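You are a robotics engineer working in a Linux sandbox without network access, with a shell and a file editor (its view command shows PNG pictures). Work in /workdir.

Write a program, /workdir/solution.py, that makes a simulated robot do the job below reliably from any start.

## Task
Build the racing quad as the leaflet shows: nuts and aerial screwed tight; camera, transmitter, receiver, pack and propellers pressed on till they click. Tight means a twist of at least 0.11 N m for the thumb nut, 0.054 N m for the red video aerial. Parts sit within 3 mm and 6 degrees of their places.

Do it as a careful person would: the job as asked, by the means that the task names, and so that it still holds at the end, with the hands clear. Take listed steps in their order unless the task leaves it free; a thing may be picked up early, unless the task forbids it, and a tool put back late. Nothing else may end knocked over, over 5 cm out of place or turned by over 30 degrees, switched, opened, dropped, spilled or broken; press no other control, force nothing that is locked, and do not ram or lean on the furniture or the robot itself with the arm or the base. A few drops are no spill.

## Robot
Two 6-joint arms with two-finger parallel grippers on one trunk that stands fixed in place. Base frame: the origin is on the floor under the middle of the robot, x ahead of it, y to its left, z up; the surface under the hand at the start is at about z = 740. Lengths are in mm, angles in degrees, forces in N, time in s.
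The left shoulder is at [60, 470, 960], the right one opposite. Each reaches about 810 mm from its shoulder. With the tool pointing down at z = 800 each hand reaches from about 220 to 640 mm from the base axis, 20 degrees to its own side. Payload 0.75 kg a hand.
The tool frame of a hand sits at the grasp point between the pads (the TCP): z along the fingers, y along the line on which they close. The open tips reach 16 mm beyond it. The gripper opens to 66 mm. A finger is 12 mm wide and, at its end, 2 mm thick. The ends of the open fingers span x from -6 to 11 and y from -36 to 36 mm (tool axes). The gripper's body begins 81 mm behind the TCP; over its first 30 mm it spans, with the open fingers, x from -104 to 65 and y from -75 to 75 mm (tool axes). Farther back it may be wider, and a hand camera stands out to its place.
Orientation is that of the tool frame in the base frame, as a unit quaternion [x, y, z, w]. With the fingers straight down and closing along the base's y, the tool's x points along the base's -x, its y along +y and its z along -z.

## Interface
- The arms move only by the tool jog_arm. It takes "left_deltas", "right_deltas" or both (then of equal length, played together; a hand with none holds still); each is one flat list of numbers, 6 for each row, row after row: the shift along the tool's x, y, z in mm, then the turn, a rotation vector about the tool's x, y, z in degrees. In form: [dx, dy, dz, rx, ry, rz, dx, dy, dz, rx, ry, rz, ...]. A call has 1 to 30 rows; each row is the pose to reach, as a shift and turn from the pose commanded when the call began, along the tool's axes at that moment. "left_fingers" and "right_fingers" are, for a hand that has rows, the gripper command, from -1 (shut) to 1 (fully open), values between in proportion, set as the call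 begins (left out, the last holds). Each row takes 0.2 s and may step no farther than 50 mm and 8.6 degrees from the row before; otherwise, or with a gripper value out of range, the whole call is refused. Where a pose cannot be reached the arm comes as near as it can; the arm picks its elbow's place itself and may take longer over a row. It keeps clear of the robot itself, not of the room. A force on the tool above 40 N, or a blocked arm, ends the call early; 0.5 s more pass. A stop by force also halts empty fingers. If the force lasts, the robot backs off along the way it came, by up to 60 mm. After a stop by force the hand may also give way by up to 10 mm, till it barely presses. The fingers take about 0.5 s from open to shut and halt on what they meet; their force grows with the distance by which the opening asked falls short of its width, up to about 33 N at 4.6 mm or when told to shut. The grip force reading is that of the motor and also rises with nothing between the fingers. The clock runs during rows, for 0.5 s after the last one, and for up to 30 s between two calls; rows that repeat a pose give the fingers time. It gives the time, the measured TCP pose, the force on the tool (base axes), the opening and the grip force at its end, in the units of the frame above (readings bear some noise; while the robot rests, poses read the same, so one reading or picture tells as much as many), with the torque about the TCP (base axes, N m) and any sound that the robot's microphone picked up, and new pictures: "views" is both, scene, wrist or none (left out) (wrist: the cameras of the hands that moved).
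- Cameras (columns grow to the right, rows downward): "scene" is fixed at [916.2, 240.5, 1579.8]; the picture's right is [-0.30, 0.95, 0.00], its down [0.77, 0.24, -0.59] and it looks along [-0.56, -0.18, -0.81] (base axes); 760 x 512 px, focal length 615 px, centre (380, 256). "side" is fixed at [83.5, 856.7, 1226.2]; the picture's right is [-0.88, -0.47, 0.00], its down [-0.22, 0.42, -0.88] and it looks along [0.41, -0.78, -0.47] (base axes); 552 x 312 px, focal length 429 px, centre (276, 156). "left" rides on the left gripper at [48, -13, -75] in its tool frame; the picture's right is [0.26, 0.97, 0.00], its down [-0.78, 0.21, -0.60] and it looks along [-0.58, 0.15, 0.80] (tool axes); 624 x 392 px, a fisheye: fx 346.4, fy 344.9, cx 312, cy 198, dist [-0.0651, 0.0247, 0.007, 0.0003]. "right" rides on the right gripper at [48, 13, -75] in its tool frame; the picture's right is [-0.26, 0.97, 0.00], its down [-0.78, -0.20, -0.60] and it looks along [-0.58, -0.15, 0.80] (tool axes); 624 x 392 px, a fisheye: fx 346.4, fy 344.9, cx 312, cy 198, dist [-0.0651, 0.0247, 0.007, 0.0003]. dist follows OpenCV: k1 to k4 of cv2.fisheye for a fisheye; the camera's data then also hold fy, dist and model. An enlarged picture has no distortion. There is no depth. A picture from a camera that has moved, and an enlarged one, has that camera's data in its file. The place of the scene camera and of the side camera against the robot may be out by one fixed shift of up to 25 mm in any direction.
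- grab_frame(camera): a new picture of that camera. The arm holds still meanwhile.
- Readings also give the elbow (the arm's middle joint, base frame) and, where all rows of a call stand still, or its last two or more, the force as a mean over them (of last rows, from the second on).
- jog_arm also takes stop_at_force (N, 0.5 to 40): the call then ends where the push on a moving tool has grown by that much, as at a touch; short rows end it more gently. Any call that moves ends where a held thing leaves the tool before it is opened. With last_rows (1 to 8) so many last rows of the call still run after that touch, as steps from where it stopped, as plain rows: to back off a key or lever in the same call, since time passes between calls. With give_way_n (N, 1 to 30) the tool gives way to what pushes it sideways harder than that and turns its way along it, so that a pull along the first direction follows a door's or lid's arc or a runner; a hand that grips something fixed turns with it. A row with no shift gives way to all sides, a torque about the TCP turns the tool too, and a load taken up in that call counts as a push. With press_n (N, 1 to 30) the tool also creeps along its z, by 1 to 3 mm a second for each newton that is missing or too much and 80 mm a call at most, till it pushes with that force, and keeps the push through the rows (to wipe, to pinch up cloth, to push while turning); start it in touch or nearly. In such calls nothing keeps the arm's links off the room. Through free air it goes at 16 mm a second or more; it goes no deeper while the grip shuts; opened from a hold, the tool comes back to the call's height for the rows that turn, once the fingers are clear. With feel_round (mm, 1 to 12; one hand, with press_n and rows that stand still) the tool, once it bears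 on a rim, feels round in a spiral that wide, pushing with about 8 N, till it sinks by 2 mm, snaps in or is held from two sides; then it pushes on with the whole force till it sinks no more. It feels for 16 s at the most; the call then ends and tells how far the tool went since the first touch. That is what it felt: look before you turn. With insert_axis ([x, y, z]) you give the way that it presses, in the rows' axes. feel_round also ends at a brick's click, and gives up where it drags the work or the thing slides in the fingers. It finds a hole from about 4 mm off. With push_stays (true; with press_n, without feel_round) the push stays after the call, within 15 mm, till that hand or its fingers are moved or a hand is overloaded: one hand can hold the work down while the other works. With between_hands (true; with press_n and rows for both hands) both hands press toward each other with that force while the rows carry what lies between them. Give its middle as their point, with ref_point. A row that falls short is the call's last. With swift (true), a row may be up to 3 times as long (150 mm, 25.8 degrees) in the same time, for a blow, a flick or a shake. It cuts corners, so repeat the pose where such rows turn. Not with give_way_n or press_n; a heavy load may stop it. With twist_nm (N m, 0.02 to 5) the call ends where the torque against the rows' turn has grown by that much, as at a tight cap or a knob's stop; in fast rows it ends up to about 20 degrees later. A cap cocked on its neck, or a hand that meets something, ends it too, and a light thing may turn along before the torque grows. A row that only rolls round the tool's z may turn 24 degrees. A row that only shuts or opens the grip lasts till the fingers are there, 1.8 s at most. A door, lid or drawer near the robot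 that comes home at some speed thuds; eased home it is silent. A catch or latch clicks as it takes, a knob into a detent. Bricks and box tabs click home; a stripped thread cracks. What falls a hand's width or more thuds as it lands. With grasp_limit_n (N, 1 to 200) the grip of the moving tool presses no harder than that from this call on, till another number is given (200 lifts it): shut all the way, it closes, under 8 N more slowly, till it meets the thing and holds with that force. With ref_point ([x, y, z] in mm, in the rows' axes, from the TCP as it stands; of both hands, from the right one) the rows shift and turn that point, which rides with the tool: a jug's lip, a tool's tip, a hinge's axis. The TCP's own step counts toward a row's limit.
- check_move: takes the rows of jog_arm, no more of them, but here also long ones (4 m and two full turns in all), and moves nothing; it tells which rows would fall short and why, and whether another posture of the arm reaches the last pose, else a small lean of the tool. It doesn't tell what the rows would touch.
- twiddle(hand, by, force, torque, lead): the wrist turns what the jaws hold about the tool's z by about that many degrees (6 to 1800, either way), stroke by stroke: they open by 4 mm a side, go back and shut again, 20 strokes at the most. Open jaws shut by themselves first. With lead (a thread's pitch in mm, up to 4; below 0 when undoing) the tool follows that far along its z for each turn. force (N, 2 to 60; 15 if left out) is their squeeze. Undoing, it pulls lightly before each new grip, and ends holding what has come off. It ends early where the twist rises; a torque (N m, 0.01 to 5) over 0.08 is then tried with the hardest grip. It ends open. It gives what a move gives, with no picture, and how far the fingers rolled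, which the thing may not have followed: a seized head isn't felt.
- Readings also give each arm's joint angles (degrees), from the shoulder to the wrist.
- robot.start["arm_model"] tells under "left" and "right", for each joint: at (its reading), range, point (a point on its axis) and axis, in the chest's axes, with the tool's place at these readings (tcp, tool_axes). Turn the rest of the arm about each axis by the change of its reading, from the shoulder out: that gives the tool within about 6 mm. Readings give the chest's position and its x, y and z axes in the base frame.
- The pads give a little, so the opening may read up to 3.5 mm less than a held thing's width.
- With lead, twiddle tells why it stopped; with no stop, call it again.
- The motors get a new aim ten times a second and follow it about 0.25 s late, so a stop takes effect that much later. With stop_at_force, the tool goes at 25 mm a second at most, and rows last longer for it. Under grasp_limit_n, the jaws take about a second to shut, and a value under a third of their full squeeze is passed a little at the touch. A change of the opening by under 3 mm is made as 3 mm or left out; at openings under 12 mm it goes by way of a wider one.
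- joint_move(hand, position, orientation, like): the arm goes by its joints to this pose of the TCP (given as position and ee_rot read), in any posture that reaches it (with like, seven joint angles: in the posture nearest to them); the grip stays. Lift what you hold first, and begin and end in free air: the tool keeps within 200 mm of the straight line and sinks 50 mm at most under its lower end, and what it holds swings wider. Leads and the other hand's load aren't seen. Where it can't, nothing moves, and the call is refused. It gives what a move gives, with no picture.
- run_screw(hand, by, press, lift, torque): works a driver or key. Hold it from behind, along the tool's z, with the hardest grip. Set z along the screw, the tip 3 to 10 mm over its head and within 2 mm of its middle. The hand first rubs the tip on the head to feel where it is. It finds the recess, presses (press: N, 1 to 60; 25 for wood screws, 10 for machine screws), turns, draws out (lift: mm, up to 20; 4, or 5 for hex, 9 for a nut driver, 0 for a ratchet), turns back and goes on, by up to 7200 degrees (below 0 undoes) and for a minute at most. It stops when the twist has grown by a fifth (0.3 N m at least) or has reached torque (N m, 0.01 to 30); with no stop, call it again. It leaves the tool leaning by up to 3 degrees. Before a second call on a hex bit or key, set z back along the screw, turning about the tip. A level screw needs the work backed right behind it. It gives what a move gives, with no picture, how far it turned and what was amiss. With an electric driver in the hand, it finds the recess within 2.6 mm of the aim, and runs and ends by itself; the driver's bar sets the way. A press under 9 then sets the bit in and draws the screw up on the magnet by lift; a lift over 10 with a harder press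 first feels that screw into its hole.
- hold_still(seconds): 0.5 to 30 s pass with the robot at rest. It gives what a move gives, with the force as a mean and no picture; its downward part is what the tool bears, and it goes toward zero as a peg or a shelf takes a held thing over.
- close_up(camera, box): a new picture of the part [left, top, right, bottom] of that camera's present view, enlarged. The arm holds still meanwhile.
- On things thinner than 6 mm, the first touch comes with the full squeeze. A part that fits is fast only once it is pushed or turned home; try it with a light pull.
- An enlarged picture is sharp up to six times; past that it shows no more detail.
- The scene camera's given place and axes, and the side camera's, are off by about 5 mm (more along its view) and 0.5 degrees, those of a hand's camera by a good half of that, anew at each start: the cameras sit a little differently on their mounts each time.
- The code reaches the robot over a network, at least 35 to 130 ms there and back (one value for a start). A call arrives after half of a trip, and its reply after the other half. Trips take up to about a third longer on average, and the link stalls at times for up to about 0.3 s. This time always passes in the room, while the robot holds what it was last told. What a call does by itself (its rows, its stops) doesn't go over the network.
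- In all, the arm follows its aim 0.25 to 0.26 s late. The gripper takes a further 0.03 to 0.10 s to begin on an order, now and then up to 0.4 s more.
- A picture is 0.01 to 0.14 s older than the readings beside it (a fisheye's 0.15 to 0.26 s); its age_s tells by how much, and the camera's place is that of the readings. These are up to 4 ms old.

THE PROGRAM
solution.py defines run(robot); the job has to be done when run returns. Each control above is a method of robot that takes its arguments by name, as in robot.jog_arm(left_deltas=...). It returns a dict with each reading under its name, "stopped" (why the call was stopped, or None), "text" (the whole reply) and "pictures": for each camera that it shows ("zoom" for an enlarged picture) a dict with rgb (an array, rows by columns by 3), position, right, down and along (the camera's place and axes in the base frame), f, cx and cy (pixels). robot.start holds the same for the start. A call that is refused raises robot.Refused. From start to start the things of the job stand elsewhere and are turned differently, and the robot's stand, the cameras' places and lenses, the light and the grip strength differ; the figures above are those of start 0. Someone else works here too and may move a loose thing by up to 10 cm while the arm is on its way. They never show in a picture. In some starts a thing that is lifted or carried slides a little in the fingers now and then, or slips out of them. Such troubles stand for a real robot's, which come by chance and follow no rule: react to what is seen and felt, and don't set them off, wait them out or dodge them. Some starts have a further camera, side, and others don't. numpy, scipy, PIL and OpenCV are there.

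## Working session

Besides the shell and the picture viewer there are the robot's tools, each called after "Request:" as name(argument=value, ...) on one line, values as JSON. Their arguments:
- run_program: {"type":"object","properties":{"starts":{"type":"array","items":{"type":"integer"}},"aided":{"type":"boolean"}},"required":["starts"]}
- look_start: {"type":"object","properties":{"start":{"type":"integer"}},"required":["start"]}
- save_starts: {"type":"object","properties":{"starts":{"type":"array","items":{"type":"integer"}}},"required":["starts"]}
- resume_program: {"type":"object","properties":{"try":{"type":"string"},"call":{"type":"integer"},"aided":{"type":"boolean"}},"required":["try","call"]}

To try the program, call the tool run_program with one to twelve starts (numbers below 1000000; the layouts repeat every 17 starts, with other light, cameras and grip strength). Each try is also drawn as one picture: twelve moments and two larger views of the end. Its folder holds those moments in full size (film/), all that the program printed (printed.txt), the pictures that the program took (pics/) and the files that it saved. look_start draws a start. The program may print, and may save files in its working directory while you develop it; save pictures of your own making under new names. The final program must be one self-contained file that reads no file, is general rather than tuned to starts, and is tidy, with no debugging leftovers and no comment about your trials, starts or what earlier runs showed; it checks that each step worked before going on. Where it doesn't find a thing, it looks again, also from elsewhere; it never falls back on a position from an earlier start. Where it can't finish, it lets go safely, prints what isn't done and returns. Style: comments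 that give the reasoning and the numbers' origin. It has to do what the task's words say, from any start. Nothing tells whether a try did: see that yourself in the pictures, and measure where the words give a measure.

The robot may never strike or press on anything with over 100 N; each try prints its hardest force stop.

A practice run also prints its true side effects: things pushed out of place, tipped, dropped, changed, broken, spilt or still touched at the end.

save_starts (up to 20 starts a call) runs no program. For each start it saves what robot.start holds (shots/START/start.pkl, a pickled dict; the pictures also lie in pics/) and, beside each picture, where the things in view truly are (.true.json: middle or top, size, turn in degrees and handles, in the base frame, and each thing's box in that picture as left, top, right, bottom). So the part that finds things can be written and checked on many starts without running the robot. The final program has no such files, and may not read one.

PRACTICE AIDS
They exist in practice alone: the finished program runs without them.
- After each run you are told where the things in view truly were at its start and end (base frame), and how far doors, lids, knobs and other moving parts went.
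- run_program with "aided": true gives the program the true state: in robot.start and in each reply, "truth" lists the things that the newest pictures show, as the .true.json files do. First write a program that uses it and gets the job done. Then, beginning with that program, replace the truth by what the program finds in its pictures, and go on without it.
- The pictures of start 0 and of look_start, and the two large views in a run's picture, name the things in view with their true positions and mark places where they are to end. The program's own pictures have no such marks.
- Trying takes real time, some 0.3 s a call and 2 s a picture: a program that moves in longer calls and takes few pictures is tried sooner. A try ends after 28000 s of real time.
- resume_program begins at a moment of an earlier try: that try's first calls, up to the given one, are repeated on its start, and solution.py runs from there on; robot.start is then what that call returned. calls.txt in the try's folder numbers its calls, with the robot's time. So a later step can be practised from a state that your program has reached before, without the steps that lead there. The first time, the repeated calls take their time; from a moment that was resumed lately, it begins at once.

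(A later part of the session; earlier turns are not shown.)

```bash
cd /workdir && ls -la src dev exp && wc -l src/*.py
```

```text
dev:
total 137312
drwxr-xr-x 2 agent agent     4096 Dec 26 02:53 .
drwxr-xr-x 9 agent agent     4096 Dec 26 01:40 ..
-rw-r--r-- 1 agent agent     1978 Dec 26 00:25 base0.py
-rw-r--r-- 1 agent agent     3347 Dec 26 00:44 base1.py
-rwxr-xr-x 1 agent agent      134 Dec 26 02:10 both.sh
-rw-r--r-- 1 agent agent     6222 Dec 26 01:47 c_models_guess.py
-rw-r--r-- 1 agent agent   167327 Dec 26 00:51 cal0.pkl
-rw-r--r-- 1 agent agent      862 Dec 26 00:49 cal0.py
-rw-r--r-- 1 agent agent     2750 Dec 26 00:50 cal1.py
-rw-r--r-- 1 agent agent     4973 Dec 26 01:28 dims.py
-rw-r--r-- 1 agent agent     1828 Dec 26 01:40 fake.py
-rw-r--r-- 1 agent agent     4197 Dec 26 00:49 grid0.py
-rw-r--r-- 1 agent agent     1197 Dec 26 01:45 hand0.py
-rw-r--r-- 1 agent agent     2371 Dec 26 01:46 hand1.py
-rw-r--r-- 1 agent agent       93 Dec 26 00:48 id.py
-rw-r--r-- 1 agent agent     1257 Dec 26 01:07 idlib.py
-rw-r--r-- 1 agent agent      798 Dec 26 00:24 kin0.py
-rw-r--r-- 1 agent agent     2249 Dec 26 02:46 lib.py
-rw-r--r-- 1 agent agent     1628 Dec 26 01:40 logwrap.py
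-rw-r--r-- 1 agent agent      780 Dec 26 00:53 ortho.py
-rw-r--r-- 1 agent agent     1223 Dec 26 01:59 prep.py
-rw-r--r-- 1 agent agent      847 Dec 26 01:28 ruler.py
-rw-r--r-- 1 agent agent    67380 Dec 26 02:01 surveys.pkl
-rw-r--r-- 1 agent agent      872 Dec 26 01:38 t_cal.py
-rw-r--r-- 1 agent agent     1518 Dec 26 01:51 t_cal2.py
-rw-r--r-- 1 agent agent     2266 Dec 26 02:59 t_find.py
-rw-r--r-- 1 agent agent     1106 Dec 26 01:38 t_lag.py
-rw-r--r-- 1 agent agent     1247 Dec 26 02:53 t_miss.py
-rw-r--r-- 1 agent agent     1362 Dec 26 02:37 t_small.py
-rw-r--r-- 1 agent agent 86474069 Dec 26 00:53 views0.pkl
-rw-r--r-- 1 agent agent     1155 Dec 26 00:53 views0.py
-rw-r--r-- 1 agent agent 53759182 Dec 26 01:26 views3.pkl
-rw-r--r-- 1 agent agent      909 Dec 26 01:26 views3.py

exp:
total 16
drwxr-xr-x 2 agent agent 4096 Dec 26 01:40 .
drwxr-xr-x 9 agent agent 4096 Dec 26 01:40 ..
-rw-r--r-- 1 agent agent 2508 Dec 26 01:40 e13.py
-rw-r--r-- 1 agent agent 2497 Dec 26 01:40 e13b.py

src:
total 100
drwxr-xr-x 2 agent agent  4096 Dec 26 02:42 .
drwxr-xr-x 9 agent agent  4096 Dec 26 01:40 ..
-rw-r--r-- 1 agent agent  3460 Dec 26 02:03 a_geom.py
-rw-r--r-- 1 agent agent  9795 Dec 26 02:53 b_shape.py
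-rw-r--r-- 1 agent agent  6829 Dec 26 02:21 c_models.py
-rw-r--r-- 1 agent agent 14645 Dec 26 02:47 d_vision.py
-rw-r--r-- 1 agent agent  6196 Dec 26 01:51 e_grid.py
-rw-r--r-- 1 agent agent  6708 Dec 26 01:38 f_kinematics.py
-rw-r--r-- 1 agent agent  8974 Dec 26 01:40 g_arm.py
-rw-r--r-- 1 agent agent 17048 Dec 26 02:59 h_find.py
-rw-r--r-- 1 agent agent   930 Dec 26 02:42 i_kit.py
  126 src/a_geom.py
  194 src/b_shape.py
  139 src/c_models.py
  275 src/d_vision.py
  115 src/e_grid.py
  145 src/f_kinematics.py
  175 src/g_arm.py
  288 src/h_find.py
   16 src/i_kit.py
 1473 total
```

```bash
cd /workdir && cat src/a_geom.py src/b_shape.py src/c_models.py
```

```text
import collections
import itertools

import cv2
import numpy as np
from scipy.spatial import ConvexHull
from scipy.spatial.transform import Rotation

cv2.setNumThreads(1)

# ============================================================================
# Geometry.  A pose is a 4 x 4 matrix; lengths are mm, angles degrees unless a
# name says otherwise.
# ============================================================================
X, Y, Z = np.eye(3)
EYE = np.eye(4)
SIGNS = list(itertools.product((-1, 1), repeat=2))


def unit(v):
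    v = np.asarray(v, float)
    return v / (np.linalg.norm(v, axis=-1, keepdims=True) + 1e-12)


def norm(v):
    return float(np.linalg.norm(v))


def exp_rot(radians):
    return cv2.Rodrigues(np.asarray(radians, float))[0]


def log_rot(R):
    """The rotation vector of R, in radians."""
    return Rotation.from_matrix(R).as_rotvec()


def rot(axis, degrees):
    return exp_rot(unit(axis) * np.radians(degrees))


def angle(a, b):
    return float(np.degrees(np.arccos(np.clip(unit(a) @ unit(b), -1, 1))))


def turn_of(R):
    return float(np.degrees(np.arccos(np.clip((np.trace(R[:3, :3]) - 1) / 2, -1, 1))))


def align(a, b):
    """The smallest rotation that takes the direction a to the direction b."""
    axis = np.cross(a, b)
    if norm(axis) < 1e-9:
        axis = np.cross(a, X if abs(unit(a)[0]) < 0.9 else Y)
    return rot(axis, angle(a, b))


def heading(v):
    return float(np.degrees(np.arctan2(v[1], v[0])))


def spin(axis, degrees):
    """Rotations about x, y or z (0, 1, 2), one for each angle of an array."""
    a, i, j = np.radians(degrees), (axis + 1) % 3, (axis + 2) % 3
    R = np.zeros(np.shape(a) + (3, 3))
    R[..., axis, axis] = 1
    R[..., i, i] = R[..., j, j] = np.cos(a)
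    R[..., j, i], R[..., i, j] = np.sin(a), -np.sin(a)
    return R


def wrap(value, period=360.0):
    return (value + period / 2) % period - period / 2


def pose(R=None, p=(0, 0, 0)):
    """A pose, or an array of poses."""
    R = np.eye(3) if R is None else R
    T = np.zeros(np.broadcast_shapes(R.shape[:-2], np.shape(p)[:-1]) + (4, 4))
    T[..., :3, :3], T[..., :3, 3], T[..., 3, 3] = R, p, 1
    return T


def shift(*p):
    return pose(None, p if len(p) == 3 else p[0])


def about(point, R):
    """The rotation R about a point, as a pose."""
    return pose(R, point - R @ point)


def inv(T):
    R = np.swapaxes(T[..., :3, :3], -1, -2)
    return pose(R, -(R @ T[..., :3, 3:])[..., 0])


def apply(T, points):
    """Points moved by a pose; an array of poses gives an array of such sets."""
    moved = np.asarray(points, float) @ np.swapaxes(T[..., :3, :3], -1, -2)
    return moved + (T[..., None, :3, 3] if moved.ndim == T.ndim else T[..., :3, 3])


def gap(A, B):
    """The step from pose B to pose A: its turn (radians) and the move of the origin."""
    turn = log_rot(A[..., :3, :3] @ np.swapaxes(B[..., :3, :3], -1, -2))
    return np.concatenate([turn, A[..., :3, 3] - B[..., :3, 3]], -1)


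def stepped(T, step):
    return pose(exp_rot(step[:3]) @ T[:3, :3], T[:3, 3] + step[3:])


def carry(lever):
    """The matrix that gives a step (turn, move) anew for a point so far away."""
    M = np.eye(6)
    M[3:, :3] = np.cross(lever, np.eye(3))
    return M


def between(A, B, share):
    """The pose that lies this share of the way from A to B."""
    R = A[:3, :3] @ exp_rot(share * log_rot(A[:3, :3].T @ B[:3, :3]))
    return pose(R, A[:3, 3] + share * (B[:3, 3] - A[:3, 3]))


# ============================================================================
# Shapes.  Every thing is a union of convex solids with flat marks on them.
# One description serves to find a thing, to measure it and to keep clear of it.
# ============================================================================
# Hue, its tolerance, then the ranges of saturation and of brightness (as a
# share of the mat's), wide enough for shadow on one side and glare on the other.
COLOURS = {
    "red": (358, 13, 0.28, 2, 0.12, 9),
    "orange": (22, 9, 0.58, 2, 0.2, 9),
    "yellow": (48, 11, 0.5, 2, 0.3, 9),
    "gold": (41, 15, 0.64, 2, 0.15, 9),
    "green": (135, 35, 0.25, 2, 0.15, 9),
    "blue": (218, 16, 0.42, 2, 0.25, 9),
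    "purple": (282, 22, 0.25, 2, 0.15, 9),
    "wood": (36, 10, 0.2, 0.66, 0.3, 9),
    "cream": (0, 999, -1, 0.33, 0.9, 9),
    "white": (0, 999, -1, 0.17, 1.0, 9),
    "pale": (0, 999, -1, 0.3, 0.3, 9),
    "steel": (0, 999, -1, 0.36, 0.1, 9),
    "carbon": (0, 999, -1, 0.45, -1, 0.8),
    "black": (0, 999, -1, 2, -1, 0.55),
    "any": (0, 999, -1, 2, -1, 9),
}
COLOUR_INDEX = {name: i for i, name in enumerate(COLOURS)}
COLOUR_TABLE = np.array(list(COLOURS.values()), np.float32)
TELLING = np.array([name not in ("pale", "steel", "any") for name in COLOURS])
MOST_FACES = 26


def disc(radius, x=0.0, y=0.0, corners=None):
    corners = corners or (24 if radius > 5 else 16 if radius > 1.9 else 12)
    a = np.arange(corners) * 2 * np.pi / corners
    return np.c_[x + radius * np.cos(a), y + radius * np.sin(a)]


def rect(x0, x1, y0, y1, radius=0.0):
    """A rectangle, anticlockwise, its corners rounded by the radius."""
    (x0, x1), (y0, y1) = sorted((x0, x1)), sorted((y0, y1))
    r = radius
    corners = [(x1 - r, y1 - r), (x0 + r, y1 - r), (x0 + r, y0 + r), (x1 - r, y0 + r)]
    steps = np.radians([0, 30, 60, 90] if r else [0])
    return np.array([(x + r * np.cos(a + k * np.pi / 2), y + r * np.sin(a + k * np.pi / 2))
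                     for k, (x, y) in enumerate(corners) for a in steps])


class Solid:
    """The convex body between two outlines of like form at two heights; a faint one shows no edges."""

    def __init__(self, colour, low, z0, z1, high=None, at=EYE, bevel=0.0, side=None, faint=False):
        high = low if high is None else high
        n = len(low)
        V = apply(at, np.r_[np.c_[low, np.full(n, z0)], np.c_[high, np.full(n, z1)]])
        i, j = np.arange(n), np.roll(np.arange(n), -1)
        sides = unit(np.cross(V[n + j] - V[i], V[n + i] - V[j]))
        self.normals = np.r_[sides, [-at[:3, 2]], [at[:3, 2]]]
        offsets = -(V @ self.normals.T).max(0)
        self.planes = np.c_[self.normals, offsets]
        self.vertices, self.bevel, self.faint = V, bevel, faint
        self.faces = [(a, b, n + b, n + a) for a, b in zip(i, j)] + [tuple(i), tuple(n + i)]
        self.colours = [COLOUR_INDEX[side or colour]] * n + [COLOUR_INDEX[colour]] * 2
        # Each edge: its two ends and the two faces that meet in it.
        self.edges = np.r_[np.c_[i, j, i, np.full(n, n)], np.c_[n + i, n + j, i, np.full(n, n + 1)],
                           np.c_[j, n + j, i, j]]


def rod(colour, radius, z0, z1, x=0.0, y=0.0, top=None, **more):
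    low = disc(radius, x, y)
    return Solid(colour, low, z0, z1, disc(top or radius, x, y, len(low)), **more)


class Mark:
    """A print or an opening in a face that looks along the z of 'at'."""

    def __init__(self, colour, outline, z, at=EYE):
        self.colour, self.outline = COLOUR_INDEX[colour], np.asarray(outline, np.float32)
        self.at = at @ shift(0, 0, z)

    def covers(self, points):
        local = apply(inv(self.at), points)
        return np.array([abs(z) < 0.05 and cv2.pointPolygonTest(self.outline, (x, y), False) >= 0
                         for x, y, z in local.tolist()], bool)


class Shape:
    """Solids and marks, with points spread along their edges and over their faces."""

    def __init__(self, items, step=1.2):
        self.solids = [s for s in items if isinstance(s, Solid)]
        self.marks = [m for m in items if isinstance(m, Mark)]
        self.vertices = np.concatenate([s.vertices for s in self.solids])
        low, high = self.vertices.min(0), self.vertices.max(0)
        self.centre, self.radius = (low + high) / 2, norm(high - low) / 2
        self.planes = np.array([np.r_[s.planes, s.planes[[0] * (MOST_FACES - len(s.planes))]]
                                for s in self.solids], np.float32)
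        self.middles = np.array([s.vertices.mean(0) for s in self.solids])
        self.radii = np.array([np.linalg.norm(s.vertices - s.vertices.mean(0), axis=1).max()
                               for s in self.solids])
        self._sample_edges(step)
        self._sample_faces(1.7 * step)

    def edge_table(self):
        """A row for each edge: ends, face normals, outward way, colours, bevel."""
        rows = []
        for s in (s for s in self.solids if not s.faint):
            a, b, f, g = s.edges.T
            colours = np.array(s.colours)
            rows.append(np.c_[s.vertices[a], s.vertices[b], s.normals[f], s.normals[g],
                              unit(s.normals[f] + s.normals[g]), colours[f], colours[g],
                              np.full(len(a), s.bevel)])
        for m in self.marks:
            a = apply(m.at, np.c_[m.outline, np.zeros(len(m.outline))])
            b, up = np.roll(a, -1, 0), np.tile(m.at[:3, 2], (len(a), 1))
            rows.append(np.c_[a, b, up, up, unit(np.cross(b - a, up)),
                              np.tile([m.colour, m.colour, 0], (len(a), 1))])
        return np.concatenate(rows)

    def _sample_edges(self, step):
        table = self.edge_table()
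        lengths = np.linalg.norm(table[:, 3:6] - table[:, :3], axis=1)
        counts = np.ceil(lengths / step).astype(int)
        row = np.repeat(np.arange(len(table)), counts)
        share = np.concatenate([(np.arange(n) + 0.5) / n for n in counts])
        t = table[row]
        points = t[:, :3] + share[:, None] * (t[:, 3:6] - t[:, :3])
        n1, n2 = t[:, 6:9], t[:, 9:12]
        bend = (n1 * n2).sum(1)
        # An edge is none where it is buried, or where a face of like colour runs on.
        square = (np.abs(bend) < 0.3)[:, None]
        gone = self.depth(points + 0.1 * (n1 + n2)) < 0
        for a, b, colour in ((n1, n2, t[:, 15]), (n2, n1, t[:, 16])):
            depths = self.depths(points + np.where(square, 0.2 * (b - a), 0.1 * (a + b)))
            alike = np.array([s.colours[-1] for s in self.solids]) == colour[:, None]
            gone |= ((depths < 0) & alike).any(1) & (self.depth(points + 0.2 * (a + b)) > 0) \
                & (self.depth(points + 0.2 * (a - b)) > 0)
        keep = np.random.default_rng(0).permutation(np.nonzero(~gone)[0])
        t = t[keep]
        self.edge_row, self.edge_share, self.edge_points = row[keep], share[keep], points[keep]
        self.edge_along, self.edge_out = unit(t[:, 3:6] - t[:, :3]), t[:, 12:15]
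        self.edge_normals = np.stack([t[:, 6:9], t[:, 9:12]])
        self.edge_colours, self.edge_bevel = t[:, 15:17].T.astype(int), t[:, 17]
        self.edge_length = (lengths / counts)[row[keep]]
        self.edge_printed = bend[keep] > 0.9999
        self.edge_sharp = bend[keep] < 0.8

    def _sample_faces(self, step):
        rng, points, normals, colours = np.random.default_rng(0), [], [], []
        for s in self.solids:
            for face, normal, colour in zip(s.faces, s.normals, s.colours):
                v = s.vertices[list(face)]
                a, b = v[1:-1] - v[0], v[2:] - v[0]
                areas = np.linalg.norm(np.cross(a, b), axis=1) / 2
                count = int(areas.sum() / step ** 2 + rng.random())
                k = rng.choice(len(areas), count, p=areas / areas.sum())
                u = np.sort(rng.random((count, 2)), axis=1)
                points.append(v[0] + u[:, :1] * a[k] + (u[:, 1:] - u[:, :1]) * b[k])
                normals += [normal] * count
                colours += [colour] * count
        points, normals, colours = np.concatenate(points), np.array(normals), np.array(colours)
        for m in self.marks:
            colours[m.covers(points)] = m.colour
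        keep = rng.permutation(np.nonzero(self.depth(points + 0.1 * normals) > 0)[0])
        self.face_points, self.face_normals = points[keep], normals[keep]
        self.face_colours, self.face_area = colours[keep], step ** 2

    def depths(self, points):
        """How far each point lies outside each solid, at the least (below 0: inside)."""
        gap = np.linalg.norm(points[:, None] - self.middles, axis=2) - self.radii
        i, k = np.nonzero(gap < 12)
        planes = self.planes[k]
        exact = (np.einsum("nfc,nc->nf", planes[..., :3], points[i]) + planes[..., 3]).max(1)
        gap[i, k] = np.maximum(exact, gap[i, k])
        return gap

    def depth(self, points):
        return self.depths(points).min(1)

    def hides(self, points, eye, margin=-0.12):
        """Which points the solids, grown by the margin, hide from an eye."""
        way = eye - points
        to_middle = self.middles - eye
        along = unit(-way) @ to_middle.T
        near = (to_middle ** 2).sum(1) - along ** 2 < (self.radii + abs(margin)) ** 2
        i, k = np.nonzero(near)
        planes = self.planes[k]
        start = np.einsum("nfc,nc->nf", planes[..., :3], points[i].astype(np.float32))
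        rate = np.einsum("nfc,nc->nf", planes[..., :3], way[i].astype(np.float32))
        t = -(start + planes[..., 3] - margin) / np.where(np.abs(rate) < 1e-6, 1e-6, rate)
        enter = np.where(rate <= -1e-6, t, 0).max(1)
        leave = np.where(rate > -1e-6, t, 1).min(1)
        hidden = np.zeros(len(points), bool)
        hidden[i[enter < leave]] = True
        return hidden


# ============================================================================
# The kit, measured from close pictures against the mat's 20 mm grid.  Each part
# is drawn as it sits in the finished quad: x to the tail, z up, z = 0 its foot.
# ============================================================================
UNDER = pose(rot(X, 180))
STACK, PEG = 15.25, 28.35               # the tall and the short pins, on the diagonals
POST_X, POST_Y, POST_TOP = 54.2, 21.0, 29.0
NOSE_SEAT, TAIL_SEAT = -67.3, 72.3
MOTOR, SOCKET = 95.0, 4.5               # the motor along its arm, the socket on the transmitter


def pin(radius, low, high, x=0.0, y=0.0):
    """A steel pin with a chamfered tip."""
    return [rod("steel", radius, low, high - 2.2, x, y),
            rod("steel", radius, high - 2.2, high, x, y, top=radius - 1)]


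def base_plate():
    """The base plate in its wooden jig; z = 0 is the plate's top."""
    items = [Solid("carbon", rect(-82.5, 88.5, -27.1, 27.1, 5), -3, 0),
             Solid("carbon", rect(-35.2, 35.2, -35.2, 35.2, 5), -3, 0), Mark("any", disc(6.9), 0)]
    for s in (-1, 1):
        items += [Mark("any", rect(s * 36.2, s * 48.2, -6.9, 6.9, 3), 0),
                  Solid("wood", rect(-10, 10, s * 35.7, s * 43.7), -9, 0)]
    items += [Solid("wood", rect(x, x + 8, -12, 12), -9, 0) for x in (-91, 89)]
    for sx, sy in SIGNS:
        items += pin(1.85, 0, 27, sx * STACK, sy * STACK) + pin(1.85, 0, 9, sx * PEG, sy * PEG)
        x, y = sx * POST_X, sy * POST_Y
        items += [rod("red", 3, 0, POST_TOP, x, y)] + pin(2, POST_TOP, 41, x, y)
        for middle, a, b, high in ((NOSE_SEAT, 10, 10, 6), (TAIL_SEAT, 11.35, 12.35, 7)):
            x, y = middle + sx * a, sy * b
            items += [Solid("orange", rect(x, x + sx * 2.4, y - sy * 4.4, y + sy * 2.4), 0, high),
                      Solid("orange", rect(x - sx * 4.4, x + sx * 2.4, y, y + sy * 2.4), 0, high)]
    return Shape(items, 1.5)


def motor_arm():
    """x runs from the inner hole to the motor; the foot under the motor reaches the mat."""
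    return Shape([
        Solid("white", rect(-7.5, MOTOR, -6.55, 6.55, 2), 0, 5, side="pale"),
        rod("white", 14, 0, 5, MOTOR, side="pale"),
        Solid("black", rect(28.7, 84, -1.7, 1.7), 5, 6.5),
        Solid("black", rect(44.8, 54.6, -6.8, 6.8), -0.3, 6.6),
        rod("orange", 7, -9, 0, MOTOR, top=9), rod("black", 11, 5, 8, MOTOR),
        rod("steel", 12.05, 8, 17.4, MOTOR), rod("red", 12.05, 17.4, 22.1, MOTOR), *pin(1.5, 22.1, 30.2, MOTOR)
    ] + [Mark("black", disc(2.15, hole), z, at) for hole in (0, 18.5) for z, at in ((5, EYE), (0, UNDER))])


def grommets():
    return [item for sx, sy in SIGNS for item in (
        rod("black", 3.95, 0, 9, sx * STACK, sy * STACK), Mark("black", disc(2.15, sx * STACK, sy * STACK), 9))]


def speed_controller():
    return Shape(grommets() + [
        Solid("green", rect(-21, 21, -21, 21, 3), 3.6, 5.1), Solid("pale", rect(-8.7, 8.7, -21, 21), 5.1, 8.5),
        Solid("yellow", rect(19, 33, -8, 8), 0.7, 8.5, bevel=0.6)])


def flight_controller():
    arrow = [(-18.5, 0), (-12, -6), (-12, -2.2), (-5.5, -2.2), (-5.5, 2.2), (-12, 2.2), (-12, 6)]
    return Shape(grommets() + [
        Solid("blue", rect(-21, 21, -21, 21, 3), 3.6, 5.1), Solid("black", rect(-2, 10, -6, 6), 5.1, 6),
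        Mark("white", arrow, 5.1)
    ] + [Solid("white", rect(-8, 8, s * 15, s * 21.1), 0.5, 8.6, side="pale") for s in (-1, 1)])


def nose_camera():
    return Shape([Solid("red", rect(-9.5, 9.5, -9.5, 9.5), 0, 24, bevel=1.1),
                  rod("black", 6.6, 9.5, 18.4, at=pose(rot(Y, -90), (0, 0, 15)), bevel=0.5)], 0.8)


def transmitter():
    return Shape([
        Solid("steel", rect(-11.1, 11.1, -12, 12), 0, 13.9, bevel=0.5),
        Solid("gold", disc(4.3, SOCKET, 0, 6), 13.9, 17.8), rod("gold", 2.9, 17.8, 25.4, SOCKET),
        rod("gold", 2.9, 25.4, 27, SOCKET, top=1.9)
    ] + [Solid("steel", rect(-10, -3.4, y - 0.7, y + 0.7), 13.9, 16.5, faint=True)
         for y in (-10.3, -6.5, -2.2, 2.2, 6.5, 10.3)], 0.8)


def top_plate():
    return Shape([
        Solid("white", rect(-63.2, 62.2, -28.1, 28.1, 5), 0, 3, side="pale"),
        Solid("orange", rect(-54, -46, -4, 4), 3, 8, bevel=0.6), Mark("any", rect(42.4, 56, -7.9, 7.9, 3), 3)
    ] + [Solid("orange", rect(x, x + 2.5, -9.2, 9.2), 3, 9, bevel=0.6) for x in (-34.2, 39.7)]
        + [Solid("orange", rect(-20, 28, s * 17.6, s * 20.6), 3, 11.9, bevel=0.6) for s in (-1, 1)]
        + [Mark("any", disc(2.25, sx * POST_X, sy * POST_Y), z, at) for sx, sy in SIGNS
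           for z, at in ((3, EYE), (0, UNDER))], 1.5)


def thumb_nut():
    """Its flat ends mirror the lamps, so they may have any colour."""
    return Shape([rod("any", 6.9, 0, 11.05, side="gold"), Mark("black", disc(2.25), 11.05),
                  Mark("black", disc(2.25), 0, UNDER)], 0.6)


def race_pack():
    return Shape([
        Solid("yellow", rect(-35, 35, -17, 17), 0, 26, bevel=2.2),
        Solid("black", rect(35, 45, -6.9, 6.9), 14, 22, bevel=0.6)
    ] + [Mark("black", rect(s * 21, s * 26.8, -15, 15), 26) for s in (-1, 1)], 1.3)


def receiver():
    return Shape([Solid("white", rect(-11, 11, -11, 11), 0, 9, bevel=1, side="pale"),
                  Solid("cream", rect(-10, 10, -10, 10), 9, 13, bevel=0.4, side="pale"),
                  Mark("pale", disc(6), 13)], 0.8)


def aerial():
    return Shape([rod("gold", 5.9, 0, 12.7), rod("gold", 5.9, 12.7, 14.2, top=4.8),
                  rod("black", 2.3, 14.2, 55), rod("red", 9, 55, 71), rod("red", 9, 71, 74.1, top=6)], 1)


def propeller(colour, pitch):
    """The blades lie along y; each is near enough a flat leaf, pitched about its length."""
    leaf = np.array([(3.2, 6), (6.6, 21), (6.8, 31), (4.6, 43.5), (1.2, 51.3)])
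    leaf = np.r_[leaf, leaf[::-1] * (-1, 1)]
    blades = [Solid(colour, leaf, -0.2, 0.2, at=pose(rot(Z, a) @ rot(Y, pitch), (0, 0, 4.5))) for a in (0, 180)]
    return Shape([rod(colour, 6.4, 0, 8.9), Mark("black", disc(1.7), 8.9)] + blades, 1)


# The hand, measured by the other hand's camera.  Cuts through the finger on the
# tool's +y side, its tip in the plane y = 0: z, then the ranges of x and of y.
FINGER_CUTS = [(16, -2.3, 7.3, -0.3, 1.05), (-22, -17.9, 14.6, 4, 18), (-32, -22.5, 18, 5, 22),
               (-44, -28, 27, 6.5, 25), (-70, -26, 24, 7, 25)]
# The rail, the small camera, the motor, the housing behind it and the wrist: ranges of x, y and z.
BODY_BOXES = [(-24, 32, -77, 77, -98, -68), (30, 68, -27, 27, -90, -64), (-42, 28, -28, 28, -132, -90),
              (-108, -40, -28, 28, -138, -88), (-38, 38, -38, 38, -225, -130)]


def finger(side):
    def cut(row):
        return rect(row[1], row[2], side * row[3], side * row[4])

    return Shape([Solid("black", cut(b), b[0], a[0], cut(a)) for a, b in zip(FINGER_CUTS, FINGER_CUTS[1:])], 1)
```

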